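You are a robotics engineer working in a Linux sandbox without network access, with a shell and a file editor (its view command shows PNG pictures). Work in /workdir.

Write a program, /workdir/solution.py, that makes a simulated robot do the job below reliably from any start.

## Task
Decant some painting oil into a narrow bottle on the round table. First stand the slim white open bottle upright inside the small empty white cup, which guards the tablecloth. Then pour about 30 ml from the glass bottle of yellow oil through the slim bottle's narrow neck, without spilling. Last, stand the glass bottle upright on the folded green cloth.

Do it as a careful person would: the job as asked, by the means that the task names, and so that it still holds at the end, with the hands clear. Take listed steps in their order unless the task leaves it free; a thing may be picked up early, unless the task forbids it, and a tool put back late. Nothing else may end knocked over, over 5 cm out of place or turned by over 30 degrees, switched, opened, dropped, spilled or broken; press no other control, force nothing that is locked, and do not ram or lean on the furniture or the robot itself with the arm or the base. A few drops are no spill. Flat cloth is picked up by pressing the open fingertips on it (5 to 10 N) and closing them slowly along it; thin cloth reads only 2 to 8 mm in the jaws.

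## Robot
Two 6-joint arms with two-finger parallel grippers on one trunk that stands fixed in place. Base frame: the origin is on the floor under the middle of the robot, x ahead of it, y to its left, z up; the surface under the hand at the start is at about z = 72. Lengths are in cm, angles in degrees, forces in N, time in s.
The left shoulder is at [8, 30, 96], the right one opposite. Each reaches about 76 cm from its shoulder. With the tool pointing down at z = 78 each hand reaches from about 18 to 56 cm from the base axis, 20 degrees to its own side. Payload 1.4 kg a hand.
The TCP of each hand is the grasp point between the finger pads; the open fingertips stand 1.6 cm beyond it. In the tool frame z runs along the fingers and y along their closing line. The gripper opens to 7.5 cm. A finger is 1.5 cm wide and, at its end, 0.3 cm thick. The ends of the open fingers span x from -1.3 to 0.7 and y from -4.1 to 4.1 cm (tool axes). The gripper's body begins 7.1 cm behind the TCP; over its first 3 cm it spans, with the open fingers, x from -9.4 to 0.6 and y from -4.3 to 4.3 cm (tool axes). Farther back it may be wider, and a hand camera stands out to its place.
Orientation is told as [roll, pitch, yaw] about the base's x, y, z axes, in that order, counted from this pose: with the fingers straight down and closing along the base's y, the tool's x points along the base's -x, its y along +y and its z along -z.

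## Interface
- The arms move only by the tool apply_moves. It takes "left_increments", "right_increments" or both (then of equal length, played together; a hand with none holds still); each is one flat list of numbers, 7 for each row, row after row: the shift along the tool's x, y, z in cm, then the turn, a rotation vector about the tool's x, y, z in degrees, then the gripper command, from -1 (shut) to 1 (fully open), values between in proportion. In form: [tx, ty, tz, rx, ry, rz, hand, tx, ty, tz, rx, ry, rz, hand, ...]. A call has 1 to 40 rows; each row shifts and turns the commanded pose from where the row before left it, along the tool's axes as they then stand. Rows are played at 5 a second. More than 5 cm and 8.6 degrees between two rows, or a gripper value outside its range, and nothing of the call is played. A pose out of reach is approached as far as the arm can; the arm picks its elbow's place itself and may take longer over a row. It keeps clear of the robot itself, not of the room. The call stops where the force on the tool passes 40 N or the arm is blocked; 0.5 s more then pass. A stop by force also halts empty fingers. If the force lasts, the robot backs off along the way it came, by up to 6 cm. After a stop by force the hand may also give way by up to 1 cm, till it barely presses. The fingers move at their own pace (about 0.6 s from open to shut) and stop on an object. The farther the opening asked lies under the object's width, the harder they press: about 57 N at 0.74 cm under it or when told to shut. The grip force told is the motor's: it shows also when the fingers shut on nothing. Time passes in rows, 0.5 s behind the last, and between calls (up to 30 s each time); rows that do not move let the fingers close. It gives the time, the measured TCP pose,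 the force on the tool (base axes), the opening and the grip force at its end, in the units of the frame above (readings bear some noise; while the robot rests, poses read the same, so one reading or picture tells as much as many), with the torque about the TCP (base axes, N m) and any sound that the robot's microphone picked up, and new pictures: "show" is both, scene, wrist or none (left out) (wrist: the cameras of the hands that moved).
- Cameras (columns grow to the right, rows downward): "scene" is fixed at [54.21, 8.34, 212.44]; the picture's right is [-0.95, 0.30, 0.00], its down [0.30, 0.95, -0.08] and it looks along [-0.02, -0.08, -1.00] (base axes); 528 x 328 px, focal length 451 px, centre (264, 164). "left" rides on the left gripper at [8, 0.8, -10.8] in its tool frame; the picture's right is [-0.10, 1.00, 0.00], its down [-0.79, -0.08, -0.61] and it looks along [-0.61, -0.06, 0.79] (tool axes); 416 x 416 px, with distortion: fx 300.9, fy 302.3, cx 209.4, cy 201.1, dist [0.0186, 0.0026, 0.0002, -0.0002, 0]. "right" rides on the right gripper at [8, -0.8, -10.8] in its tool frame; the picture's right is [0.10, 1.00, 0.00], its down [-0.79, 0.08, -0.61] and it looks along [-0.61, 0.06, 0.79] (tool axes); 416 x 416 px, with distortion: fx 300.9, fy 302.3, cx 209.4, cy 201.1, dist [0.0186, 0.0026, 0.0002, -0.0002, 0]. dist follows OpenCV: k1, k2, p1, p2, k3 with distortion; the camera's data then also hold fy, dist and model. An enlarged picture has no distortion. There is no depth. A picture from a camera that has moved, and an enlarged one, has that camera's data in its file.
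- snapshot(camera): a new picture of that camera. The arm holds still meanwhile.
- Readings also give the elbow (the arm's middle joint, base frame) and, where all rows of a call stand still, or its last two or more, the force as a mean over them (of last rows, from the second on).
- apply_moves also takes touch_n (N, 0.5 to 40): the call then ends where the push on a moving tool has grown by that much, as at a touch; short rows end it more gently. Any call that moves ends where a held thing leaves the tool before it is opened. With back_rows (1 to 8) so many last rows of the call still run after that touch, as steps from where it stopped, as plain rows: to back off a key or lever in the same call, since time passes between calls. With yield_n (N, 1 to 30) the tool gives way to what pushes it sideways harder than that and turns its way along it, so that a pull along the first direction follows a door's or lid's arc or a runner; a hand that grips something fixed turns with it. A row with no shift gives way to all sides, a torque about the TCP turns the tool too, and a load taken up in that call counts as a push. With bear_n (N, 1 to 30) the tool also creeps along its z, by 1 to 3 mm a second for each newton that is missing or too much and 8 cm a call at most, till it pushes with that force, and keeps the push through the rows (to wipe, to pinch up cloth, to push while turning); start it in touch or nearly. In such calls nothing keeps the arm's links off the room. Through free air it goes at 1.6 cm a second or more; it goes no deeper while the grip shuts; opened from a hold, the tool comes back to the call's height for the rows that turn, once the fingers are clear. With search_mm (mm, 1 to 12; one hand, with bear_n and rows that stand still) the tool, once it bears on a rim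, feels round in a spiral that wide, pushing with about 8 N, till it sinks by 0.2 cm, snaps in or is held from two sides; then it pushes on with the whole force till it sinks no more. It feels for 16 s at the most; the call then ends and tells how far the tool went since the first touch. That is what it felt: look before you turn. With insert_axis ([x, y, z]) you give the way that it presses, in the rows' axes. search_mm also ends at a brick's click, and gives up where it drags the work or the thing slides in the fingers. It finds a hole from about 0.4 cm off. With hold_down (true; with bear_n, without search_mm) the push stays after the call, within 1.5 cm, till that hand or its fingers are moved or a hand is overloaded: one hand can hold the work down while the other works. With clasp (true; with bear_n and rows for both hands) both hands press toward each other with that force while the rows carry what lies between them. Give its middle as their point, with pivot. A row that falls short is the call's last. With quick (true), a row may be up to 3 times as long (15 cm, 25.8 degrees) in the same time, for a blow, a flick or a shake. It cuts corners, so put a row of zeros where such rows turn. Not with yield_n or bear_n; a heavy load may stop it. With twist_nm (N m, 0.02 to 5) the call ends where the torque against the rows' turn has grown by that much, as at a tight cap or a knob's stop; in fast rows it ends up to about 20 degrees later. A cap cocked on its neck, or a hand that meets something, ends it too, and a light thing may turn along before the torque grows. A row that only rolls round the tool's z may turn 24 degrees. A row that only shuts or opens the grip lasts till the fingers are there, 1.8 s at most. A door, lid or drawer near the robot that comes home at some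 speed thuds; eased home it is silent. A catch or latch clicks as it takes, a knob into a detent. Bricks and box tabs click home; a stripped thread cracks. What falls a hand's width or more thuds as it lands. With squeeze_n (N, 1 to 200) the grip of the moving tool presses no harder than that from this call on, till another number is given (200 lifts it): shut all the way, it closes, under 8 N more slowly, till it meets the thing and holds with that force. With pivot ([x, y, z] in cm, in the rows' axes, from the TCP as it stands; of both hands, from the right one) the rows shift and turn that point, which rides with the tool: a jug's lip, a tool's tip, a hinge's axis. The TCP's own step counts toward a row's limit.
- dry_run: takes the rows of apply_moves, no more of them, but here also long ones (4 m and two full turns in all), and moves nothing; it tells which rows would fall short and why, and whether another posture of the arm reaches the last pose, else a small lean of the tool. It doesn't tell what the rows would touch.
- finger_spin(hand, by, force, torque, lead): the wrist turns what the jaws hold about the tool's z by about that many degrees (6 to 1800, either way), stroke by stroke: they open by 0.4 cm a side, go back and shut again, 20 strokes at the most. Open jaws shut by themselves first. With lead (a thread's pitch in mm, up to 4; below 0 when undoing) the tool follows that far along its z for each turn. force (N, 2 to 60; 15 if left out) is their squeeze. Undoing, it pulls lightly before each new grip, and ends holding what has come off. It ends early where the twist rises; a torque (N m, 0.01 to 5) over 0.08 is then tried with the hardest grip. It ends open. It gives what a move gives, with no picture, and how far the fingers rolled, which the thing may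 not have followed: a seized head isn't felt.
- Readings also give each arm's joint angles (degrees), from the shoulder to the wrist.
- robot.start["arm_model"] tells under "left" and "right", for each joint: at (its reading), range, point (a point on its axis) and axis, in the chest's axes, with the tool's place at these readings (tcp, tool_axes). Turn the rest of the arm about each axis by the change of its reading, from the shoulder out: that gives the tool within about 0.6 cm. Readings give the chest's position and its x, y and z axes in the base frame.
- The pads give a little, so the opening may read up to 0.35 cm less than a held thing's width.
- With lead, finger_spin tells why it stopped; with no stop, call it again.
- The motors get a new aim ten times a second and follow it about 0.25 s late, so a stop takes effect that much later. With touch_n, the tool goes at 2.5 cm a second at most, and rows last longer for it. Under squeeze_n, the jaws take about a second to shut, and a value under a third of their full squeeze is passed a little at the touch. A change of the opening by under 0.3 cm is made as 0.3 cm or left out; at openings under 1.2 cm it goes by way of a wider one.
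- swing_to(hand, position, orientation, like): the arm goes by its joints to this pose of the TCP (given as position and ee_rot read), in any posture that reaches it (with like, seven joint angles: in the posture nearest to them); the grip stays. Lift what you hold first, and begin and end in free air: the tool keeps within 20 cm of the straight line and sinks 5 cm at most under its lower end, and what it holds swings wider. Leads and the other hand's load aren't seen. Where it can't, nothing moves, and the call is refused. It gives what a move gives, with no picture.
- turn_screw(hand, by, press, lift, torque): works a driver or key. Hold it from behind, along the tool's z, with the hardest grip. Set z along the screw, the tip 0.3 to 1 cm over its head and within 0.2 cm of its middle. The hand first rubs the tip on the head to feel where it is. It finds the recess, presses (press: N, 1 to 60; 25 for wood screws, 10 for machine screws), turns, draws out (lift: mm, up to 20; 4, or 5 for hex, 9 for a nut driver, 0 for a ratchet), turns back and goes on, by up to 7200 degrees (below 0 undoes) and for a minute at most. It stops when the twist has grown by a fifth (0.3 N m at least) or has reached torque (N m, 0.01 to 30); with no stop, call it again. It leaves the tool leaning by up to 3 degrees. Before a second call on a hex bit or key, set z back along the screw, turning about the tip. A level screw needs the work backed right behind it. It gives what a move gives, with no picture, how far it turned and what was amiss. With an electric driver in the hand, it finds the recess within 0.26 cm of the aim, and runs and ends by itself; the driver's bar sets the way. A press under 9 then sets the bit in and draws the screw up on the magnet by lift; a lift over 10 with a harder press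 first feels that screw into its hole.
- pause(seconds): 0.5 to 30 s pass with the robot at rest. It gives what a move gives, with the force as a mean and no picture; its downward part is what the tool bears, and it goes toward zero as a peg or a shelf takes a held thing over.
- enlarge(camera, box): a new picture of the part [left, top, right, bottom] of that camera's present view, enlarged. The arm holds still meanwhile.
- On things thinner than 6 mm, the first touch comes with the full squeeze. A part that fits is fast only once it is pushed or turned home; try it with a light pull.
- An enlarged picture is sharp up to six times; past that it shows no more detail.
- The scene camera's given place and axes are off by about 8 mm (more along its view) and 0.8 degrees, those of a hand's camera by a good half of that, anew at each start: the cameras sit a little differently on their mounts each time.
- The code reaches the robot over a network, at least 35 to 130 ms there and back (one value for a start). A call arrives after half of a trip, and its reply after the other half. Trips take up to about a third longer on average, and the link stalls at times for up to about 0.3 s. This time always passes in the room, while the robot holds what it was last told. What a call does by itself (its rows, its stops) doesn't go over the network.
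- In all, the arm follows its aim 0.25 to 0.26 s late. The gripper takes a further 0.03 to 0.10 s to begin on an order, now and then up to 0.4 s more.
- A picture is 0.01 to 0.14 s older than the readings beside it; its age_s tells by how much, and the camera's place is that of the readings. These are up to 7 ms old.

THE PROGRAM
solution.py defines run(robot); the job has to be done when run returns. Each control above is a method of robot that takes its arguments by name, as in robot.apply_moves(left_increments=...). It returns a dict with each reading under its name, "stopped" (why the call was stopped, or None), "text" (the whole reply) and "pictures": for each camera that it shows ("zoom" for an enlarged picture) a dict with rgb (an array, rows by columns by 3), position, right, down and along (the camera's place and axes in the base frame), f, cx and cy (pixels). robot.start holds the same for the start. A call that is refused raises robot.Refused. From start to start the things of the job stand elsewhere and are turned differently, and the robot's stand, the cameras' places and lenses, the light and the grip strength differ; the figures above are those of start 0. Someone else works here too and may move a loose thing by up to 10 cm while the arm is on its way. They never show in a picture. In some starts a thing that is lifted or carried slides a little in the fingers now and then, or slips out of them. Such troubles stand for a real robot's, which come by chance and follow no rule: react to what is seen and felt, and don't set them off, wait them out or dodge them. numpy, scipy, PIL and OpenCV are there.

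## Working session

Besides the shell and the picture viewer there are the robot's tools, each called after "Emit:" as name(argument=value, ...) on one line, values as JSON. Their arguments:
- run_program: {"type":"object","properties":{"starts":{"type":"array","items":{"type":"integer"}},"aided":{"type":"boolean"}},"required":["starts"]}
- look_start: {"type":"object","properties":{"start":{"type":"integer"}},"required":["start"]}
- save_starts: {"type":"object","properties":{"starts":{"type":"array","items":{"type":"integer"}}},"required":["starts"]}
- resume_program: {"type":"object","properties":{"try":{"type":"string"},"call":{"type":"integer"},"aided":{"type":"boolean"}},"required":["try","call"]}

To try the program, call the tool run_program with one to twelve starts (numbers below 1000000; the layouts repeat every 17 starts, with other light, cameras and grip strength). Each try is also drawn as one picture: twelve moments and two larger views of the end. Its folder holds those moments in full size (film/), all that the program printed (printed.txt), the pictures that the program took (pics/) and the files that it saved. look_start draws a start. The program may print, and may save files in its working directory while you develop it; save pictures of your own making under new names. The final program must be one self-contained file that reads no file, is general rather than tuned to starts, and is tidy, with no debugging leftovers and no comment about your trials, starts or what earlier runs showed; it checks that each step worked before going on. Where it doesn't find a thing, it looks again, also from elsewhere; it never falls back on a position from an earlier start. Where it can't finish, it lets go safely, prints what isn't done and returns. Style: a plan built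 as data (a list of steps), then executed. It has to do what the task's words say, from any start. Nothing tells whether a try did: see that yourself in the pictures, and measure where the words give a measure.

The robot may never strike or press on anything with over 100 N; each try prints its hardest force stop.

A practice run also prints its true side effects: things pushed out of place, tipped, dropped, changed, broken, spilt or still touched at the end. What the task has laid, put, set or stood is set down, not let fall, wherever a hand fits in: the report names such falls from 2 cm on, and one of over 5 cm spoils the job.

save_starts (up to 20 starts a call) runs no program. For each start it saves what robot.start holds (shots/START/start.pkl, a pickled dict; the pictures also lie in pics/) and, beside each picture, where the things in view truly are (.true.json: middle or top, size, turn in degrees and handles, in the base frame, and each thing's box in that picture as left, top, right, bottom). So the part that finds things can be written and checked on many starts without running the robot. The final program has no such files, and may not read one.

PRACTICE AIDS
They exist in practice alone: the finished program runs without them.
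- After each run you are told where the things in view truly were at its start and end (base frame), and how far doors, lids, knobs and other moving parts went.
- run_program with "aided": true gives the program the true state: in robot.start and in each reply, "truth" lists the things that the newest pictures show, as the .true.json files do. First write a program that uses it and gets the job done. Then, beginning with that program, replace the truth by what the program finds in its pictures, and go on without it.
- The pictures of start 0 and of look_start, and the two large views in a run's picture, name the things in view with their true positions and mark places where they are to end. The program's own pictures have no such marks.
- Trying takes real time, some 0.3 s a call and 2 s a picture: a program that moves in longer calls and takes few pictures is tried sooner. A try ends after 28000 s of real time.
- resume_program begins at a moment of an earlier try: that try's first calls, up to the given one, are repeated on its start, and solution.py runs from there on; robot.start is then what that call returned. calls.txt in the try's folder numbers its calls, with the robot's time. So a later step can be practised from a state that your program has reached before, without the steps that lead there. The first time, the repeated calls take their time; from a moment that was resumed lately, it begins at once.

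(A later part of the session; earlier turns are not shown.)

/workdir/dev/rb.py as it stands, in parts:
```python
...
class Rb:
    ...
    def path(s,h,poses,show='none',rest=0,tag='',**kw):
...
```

View /workdir/dev/m.png

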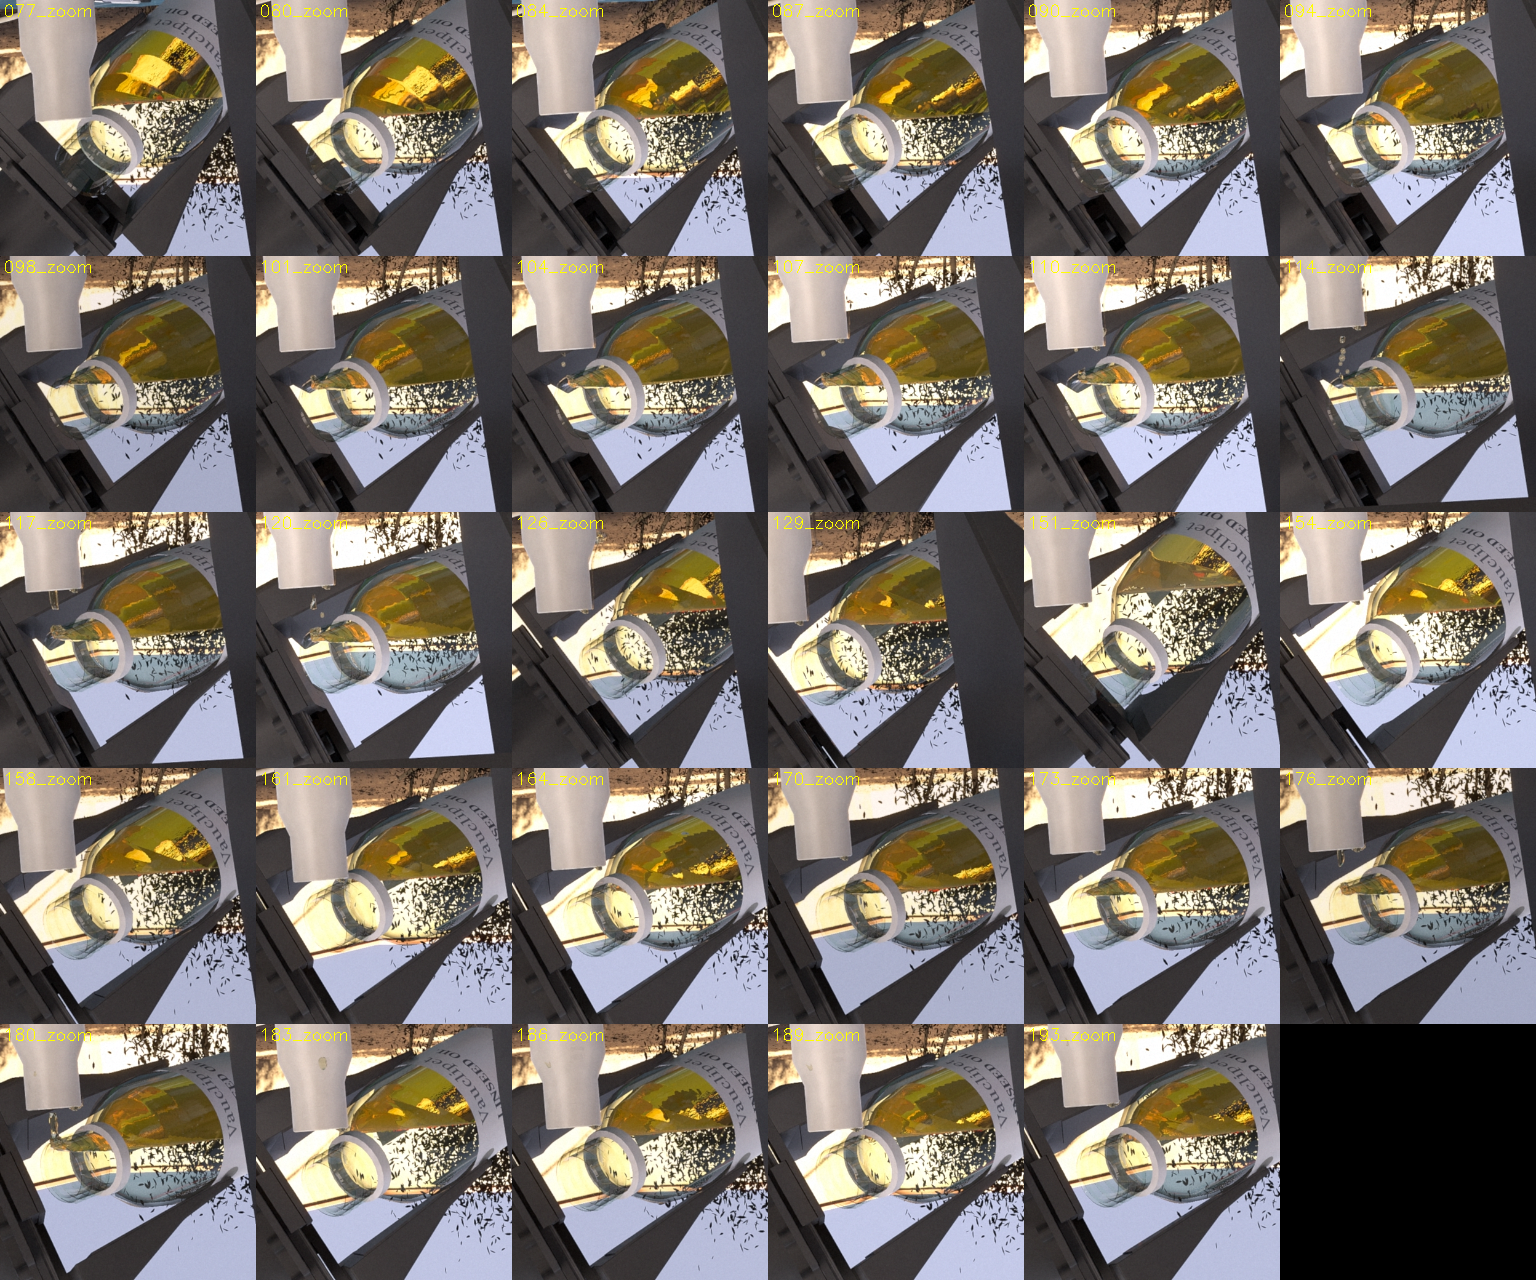

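View /workdir/dev/m1.png

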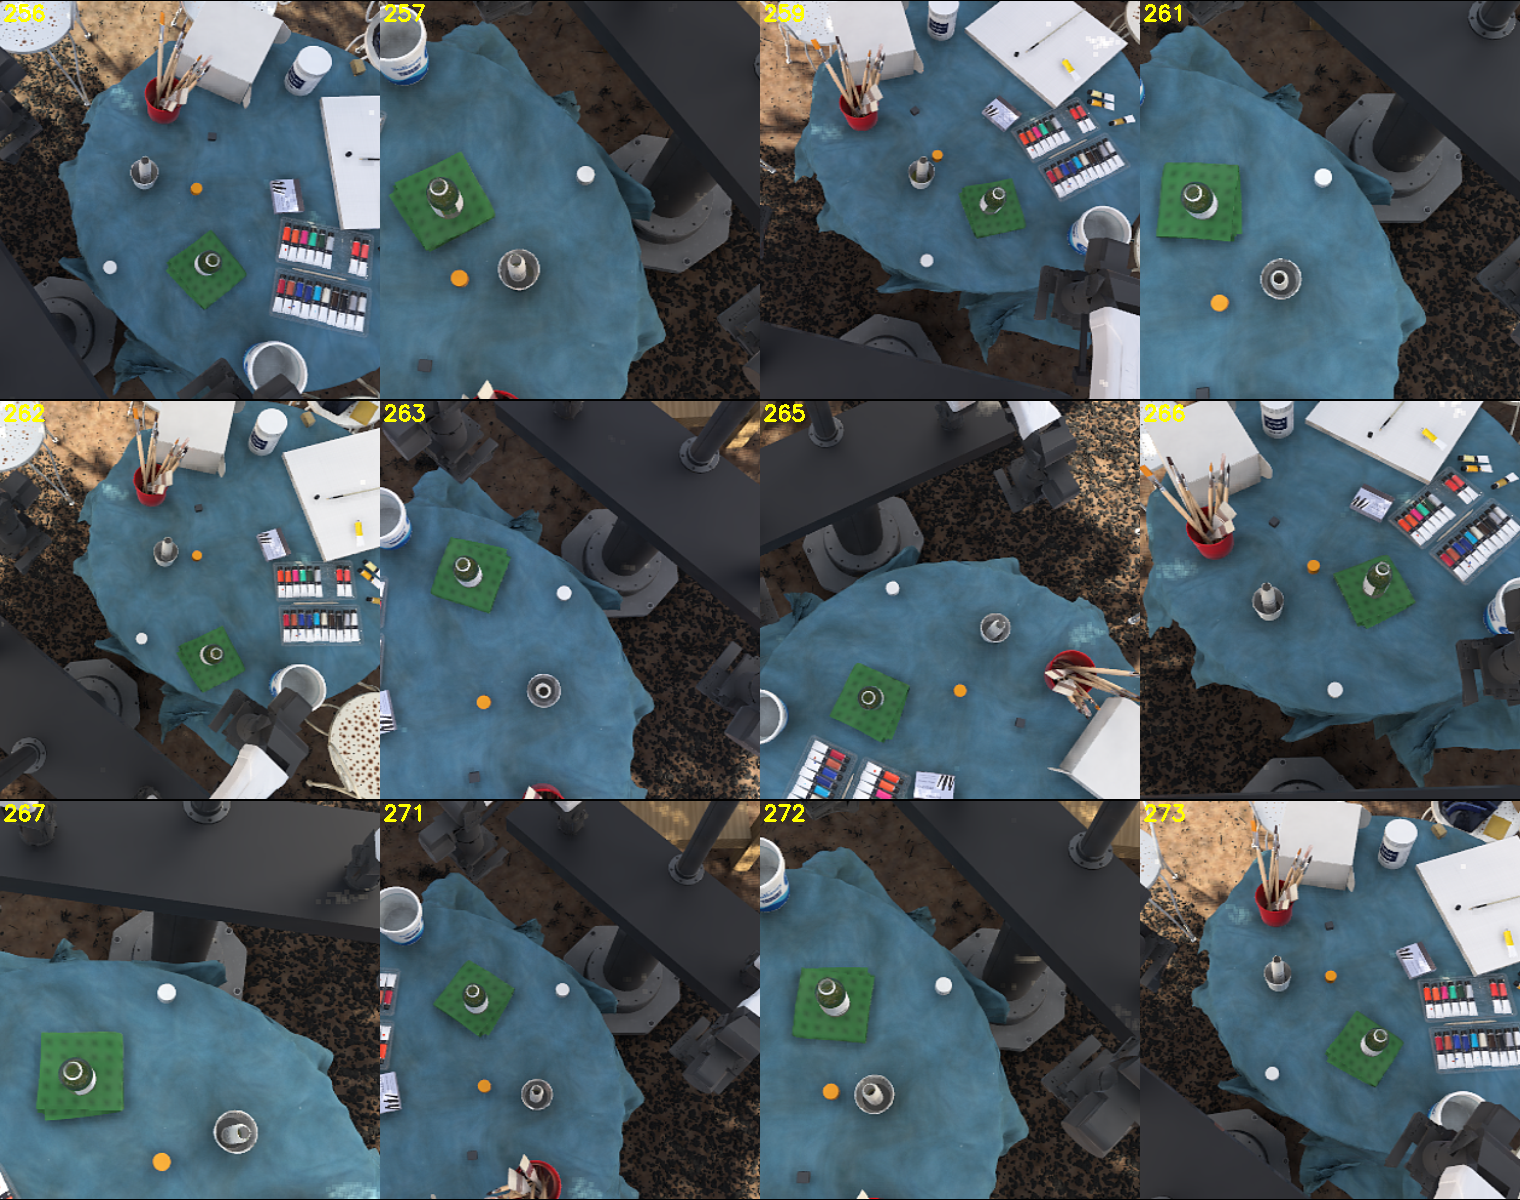

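```bash
cd /workdir; cmp solution.py runs/052_start273/solution.py && echo same; grep -nE "open\(|pickle|truth|import " solution.py; echo; grep -nE '#|"""' solution.py | grep -niE "trial|start [0-9]|run [0-9]|earlier|debug|todo|tuned|layout|tried"; sed -n 1,40p solution.py; sed -n '/^class Step/,$p' solution.py | head -120; tail -75 solution.py
```

```text
same
5:import math
6:from collections import Counter
7:from contextlib import suppress
8:from dataclasses import dataclass, replace
9:from itertools import product
10:from typing import Callable, NamedTuple
12:import cv2
13:import numpy as np
14:from scipy import ndimage
15:from scipy.spatial.distance import cdist

"""Stand the slim bottle in the cup, pour 30 ml of oil into it, stand the oil bottle on the cloth.

Lengths are in cm, angles in degrees and volumes in ml; places are in the robot's base frame.
"""
import math
from collections import Counter
from contextlib import suppress
from dataclasses import dataclass, replace
from itertools import product
from typing import Callable, NamedTuple

import cv2
import numpy as np
from scipy import ndimage
from scipy.spatial.distance import cdist

X, Y, UP = np.eye(3)
TABLE = 72.0
DOSE = 30.0


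class Trouble(Exception):
    """Something did not go as it should have."""


class OutOfReach(Trouble):
    """The arm has no posture for what is asked."""


# ---------------------------------------------------------------- geometry

def unit(v):
    return v / (np.linalg.norm(v, axis=-1, keepdims=True) + 1e-12)


def sin(angle):
    return math.sin(math.radians(angle))


def cos(angle):
class Step(NamedTuple):
    name: str
    act: Callable
    done: Callable


PLAN = [
    Step("free the hands after a setback", Job.regroup, lambda job: not job.upset),
    Step("find the things", Job.survey, lambda job: not job.missing()),
    Step("set a bottle down to take it anew", Job.change_hold, lambda job: not job.poor_holds()),
    Step("pick up the slim bottle", Job.pick_slim, lambda job: job.left.held is SLIM or job.nested),
    Step("stand the slim bottle in the cup", Job.lower_slim, lambda job: job.nested),
    Step("see that it stands upright", Job.confirm_slim, lambda job: SLIM in job.stood),
    Step("pick up the oil bottle", Job.pick_oil, lambda job: job.right.held is OIL or OIL in job.stood),
    Step("pour 30 ml into the slim bottle", Job.pour, lambda job: job.poured > DOSE - 4),
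    Step("stand the oil bottle on the cloth", Job.stand_oil, lambda job: OIL in job.stood),
    Step("take the hands clear", Job.clear_hands, lambda job: job.clear),
]


def run(robot):
    """Work at the first step of the plan that is not done, until all are or one keeps failing."""
    job, tries, setbacks = Job(robot), Counter(), Counter()
    while open_steps := [step for step in PLAN if not step.done(job)]:
        step = open_steps[0]
        tries[step] += 1
        if setbacks[step] >= 5 or tries[step] > 15:
            job.give_up()
            print("not done:", "; ".join(step.name for step in open_steps))
            return
        print(step.name)
        try:
            step.act(job)
        except (Trouble, robot.Refused) as trouble:
            print(f"setback: {trouble}")
            setbacks[step] += 1
            job.upset = True
    print(f"done, with about {job.poured:.0f} ml poured")

    def clear_hands(self):
        for arm in self.arms:
            if not arm.held:
                self.park(arm)
        self.clear = True

    def regroup(self):
        """After a setback: free the fingers, lift what is held and clear the view."""
        if OIL not in self.stood:
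            self.stood.discard(SLIM)
        for arm in self.arms:
            arm.trim[:] = 0
            if not arm.held and arm.grip == SHUT:
                arm.release()
            if arm.held:
                clearance = self.origins[arm.held][2] + 9.5 - arm.load.p[2]
                lifted = arm.pose_at(arm.aim).moved(clearance * UP)
                if clearance > 0 and arm.slack(arm.joints(lifted)) > -3:
                    arm.line(lifted, 0.8)
                self.carry_to(arm, spots_around(arm.base * [0, 0.7, 0] + [37, 0, TABLE], 4.0), 12)
            else:
                if arm.pose.p[2] < TABLE + 16:
                    arm.back_off()
                self.park(arm)
        self.upset = False

    def give_up(self):
        for arm in self.arms:
            for act in (self.put_back,) * bool(arm.held) + (self.park,):
                try:
                    act(arm)
                except (Trouble, self.link.robot.Refused) as trouble:
                    print(f"the {arm.side} hand stays where it is: {trouble}")
                    break


class Step(NamedTuple):
    name: str
    act: Callable
    done: Callable


PLAN = [
    Step("free the hands after a setback", Job.regroup, lambda job: not job.upset),
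    Step("find the things", Job.survey, lambda job: not job.missing()),
    Step("set a bottle down to take it anew", Job.change_hold, lambda job: not job.poor_holds()),
    Step("pick up the slim bottle", Job.pick_slim, lambda job: job.left.held is SLIM or job.nested),
    Step("stand the slim bottle in the cup", Job.lower_slim, lambda job: job.nested),
    Step("see that it stands upright", Job.confirm_slim, lambda job: SLIM in job.stood),
    Step("pick up the oil bottle", Job.pick_oil, lambda job: job.right.held is OIL or OIL in job.stood),
    Step("pour 30 ml into the slim bottle", Job.pour, lambda job: job.poured > DOSE - 4),
    Step("stand the oil bottle on the cloth", Job.stand_oil, lambda job: OIL in job.stood),
    Step("take the hands clear", Job.clear_hands, lambda job: job.clear),
]


def run(robot):
    """Work at the first step of the plan that is not done, until all are or one keeps failing."""
    job, tries, setbacks = Job(robot), Counter(), Counter()
    while open_steps := [step for step in PLAN if not step.done(job)]:
        step = open_steps[0]
        tries[step] += 1
        if setbacks[step] >= 5 or tries[step] > 15:
            job.give_up()
            print("not done:", "; ".join(step.name for step in open_steps))
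            return
        print(step.name)
        try:
            step.act(job)
        except (Trouble, robot.Refused) as trouble:
            print(f"setback: {trouble}")
            setbacks[step] += 1
            job.upset = True
    print(f"done, with about {job.poured:.0f} ml poured")
```

View /workdir/runs/052_start271/film.png

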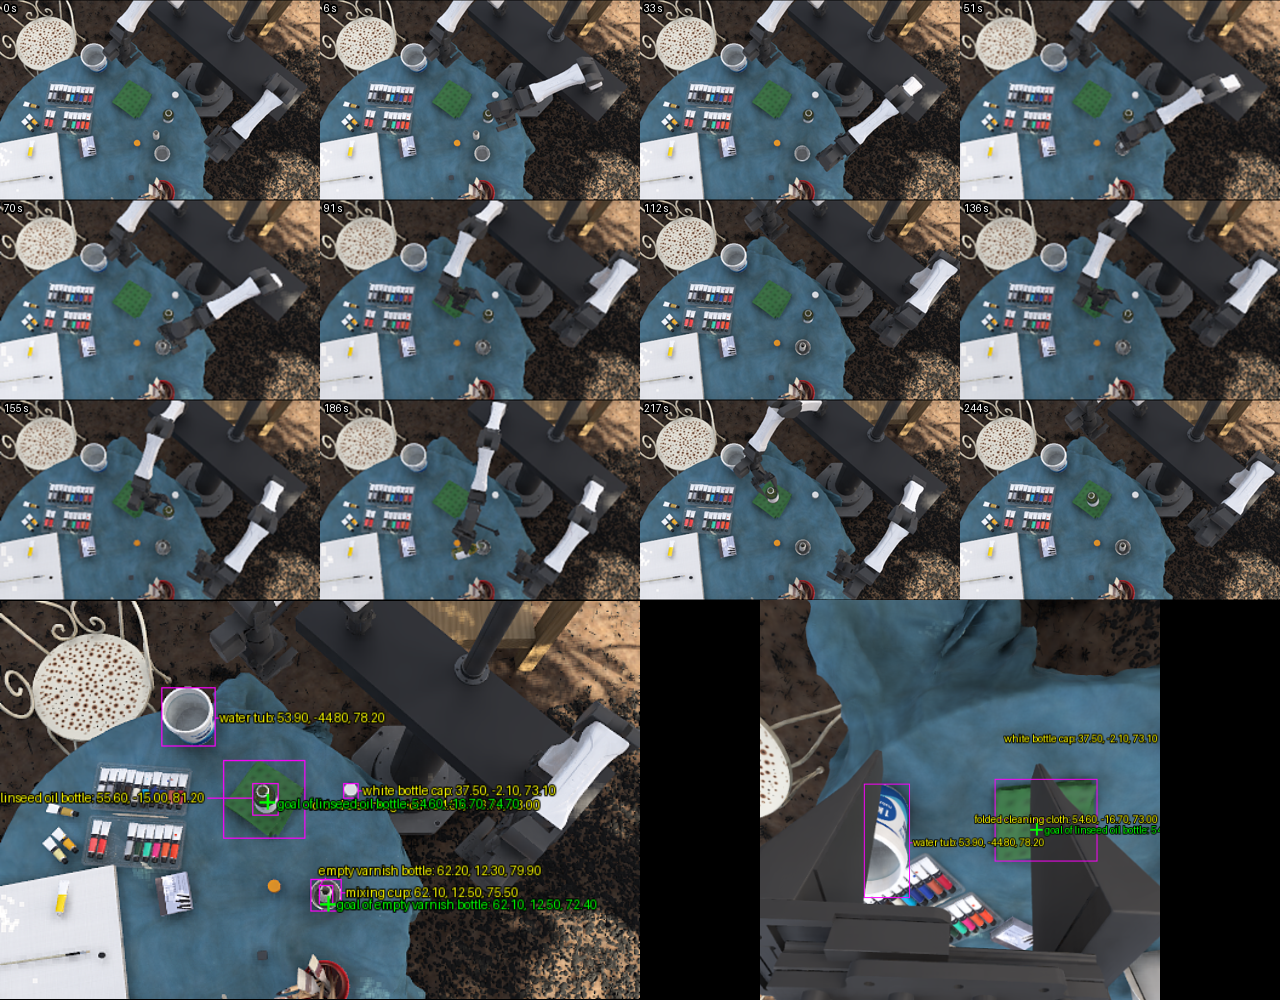

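View /workdir/runs/052_start263/film.png

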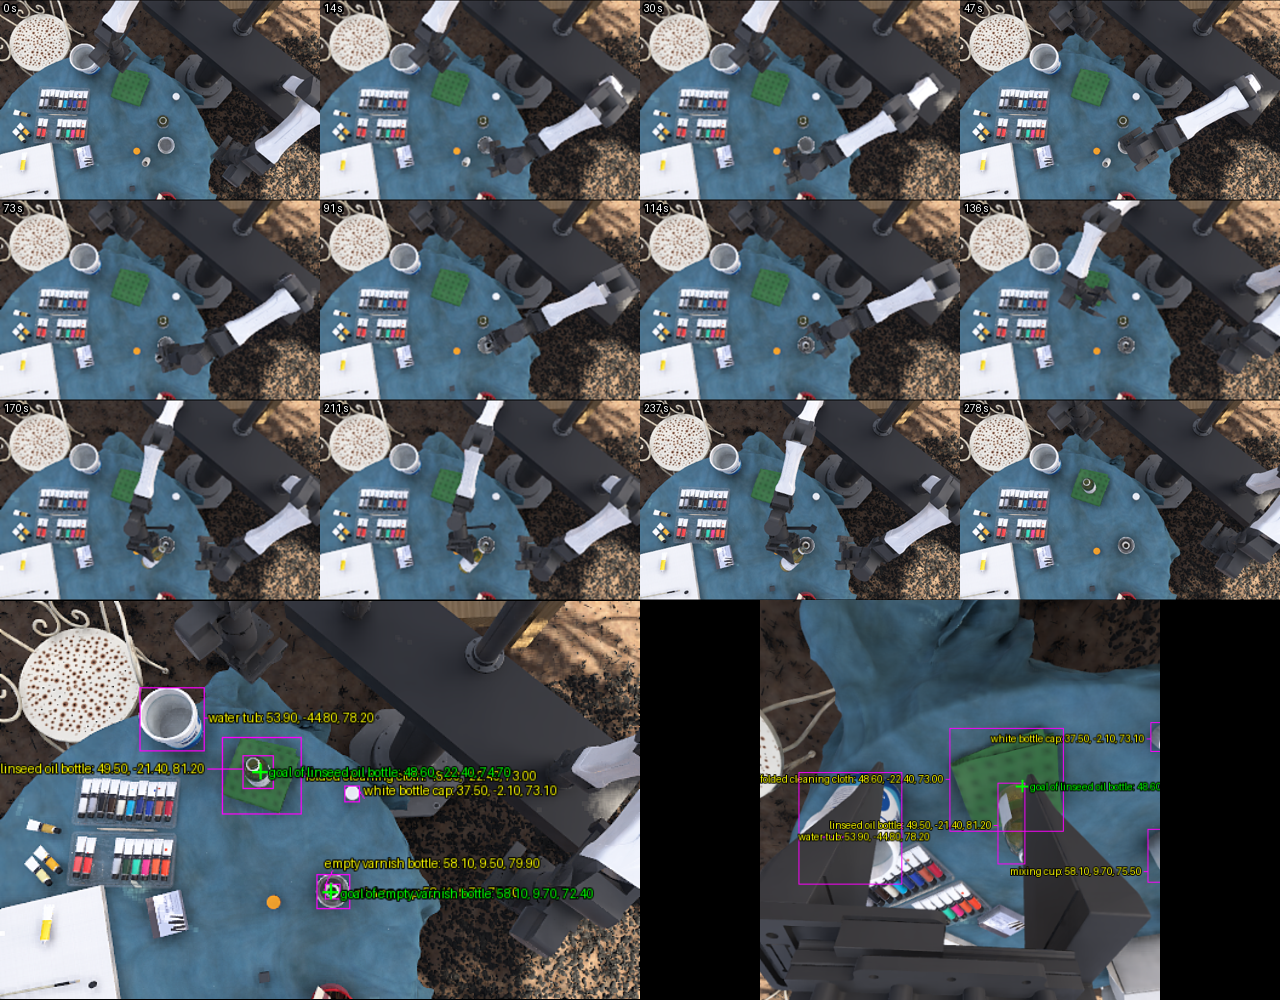

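```bash
cd /workdir; python - <<'E'
import glob,cv2,numpy as np,os
for s,out in(('263','m'),('257','m1')):
    fs=sorted(glob.glob('/workdir/runs/052_start%s/pics/*zoom*.png'%s))
    print(len(fs))
    ims=[]
    for f in fs:
        im=cv2.resize(cv2.imread(f)[::-1,::-1],(220,220),interpolation=cv2.INTER_AREA);cv2.putText(im,os.path.basename(f)[:3],(3,16),0,0.55,(0,0,255),2);ims.append(im)
    while len(ims)%7: ims.append(np.zeros((220,220,3),np.uint8))
    cv2.imwrite('/workdir/dev/%s.png'%out,np.vstack([np.hstack(ims[i:i+7]) for i in range(0,len(ims),7)]))
E
```

```text
29
30
```

View /workdir/dev/m.png

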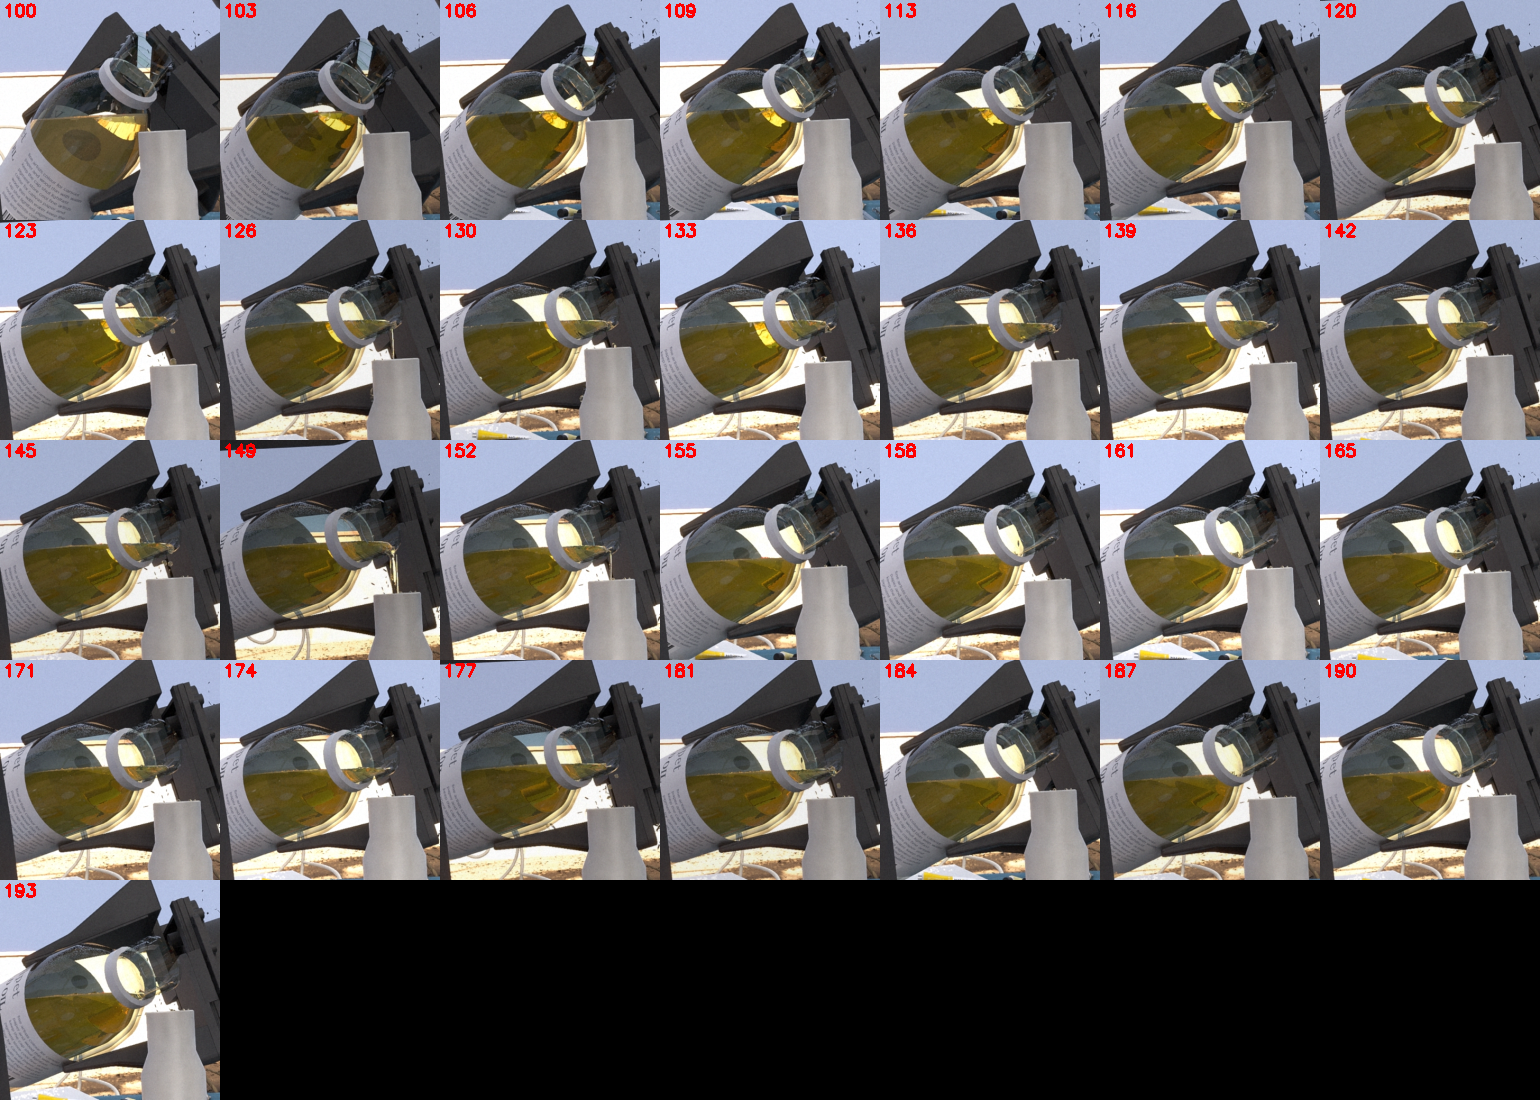

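View /workdir/dev/m1.png

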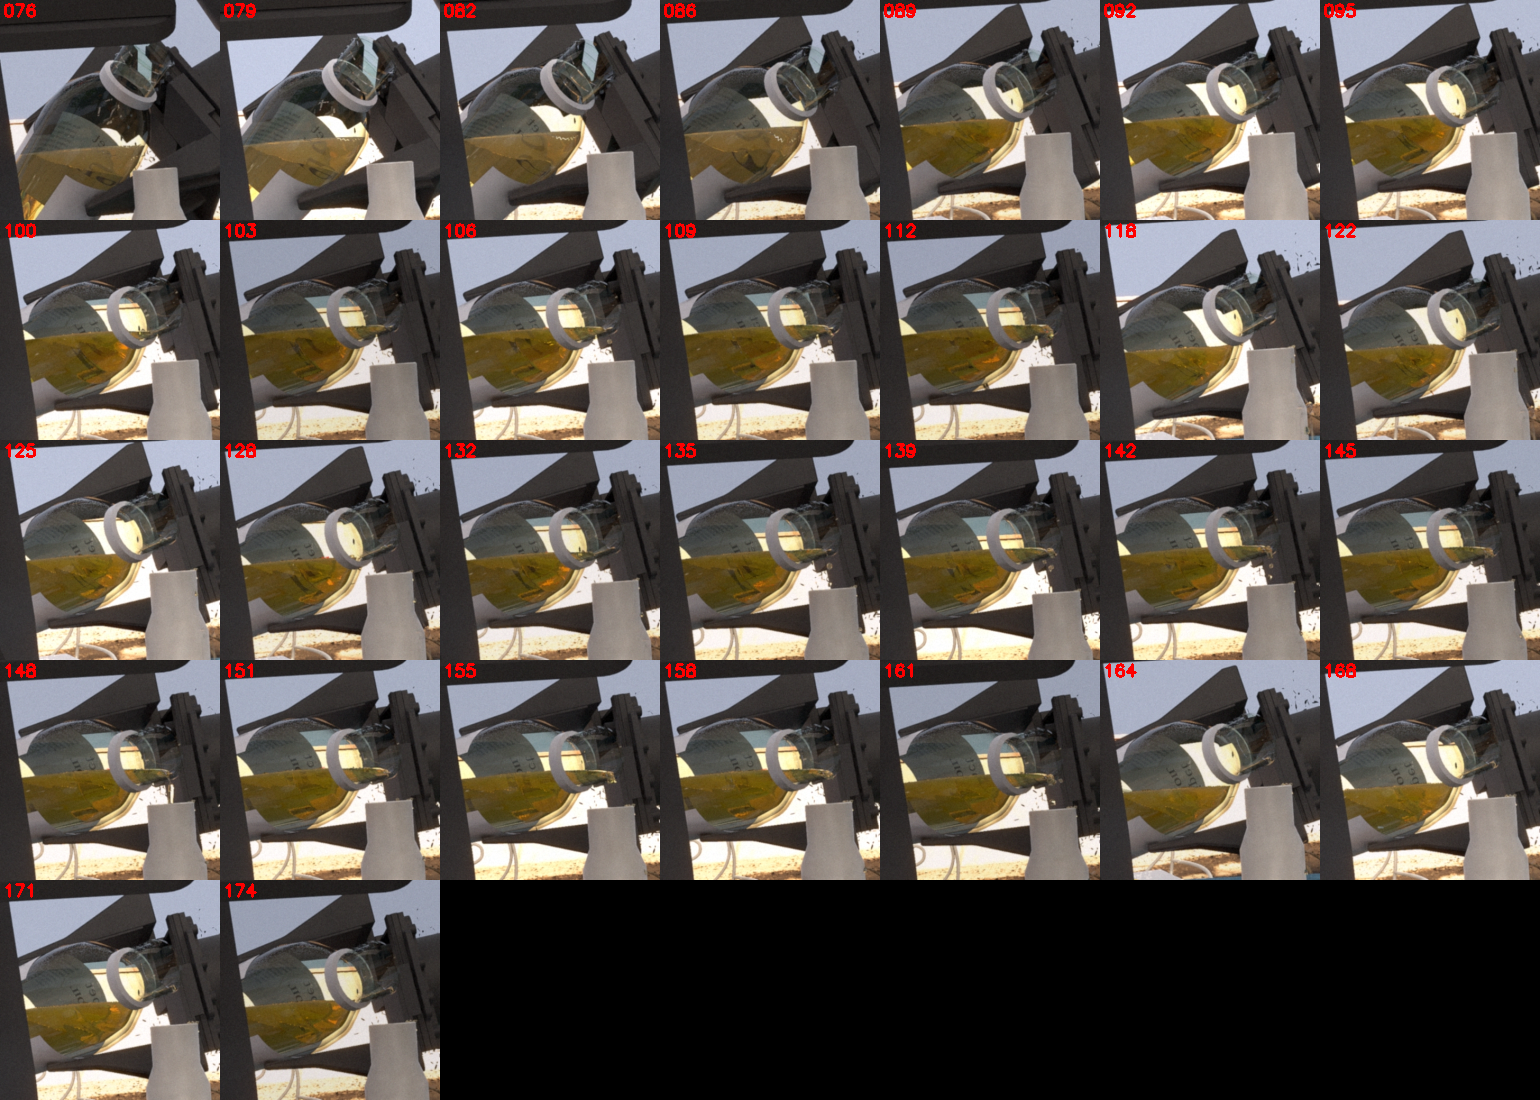

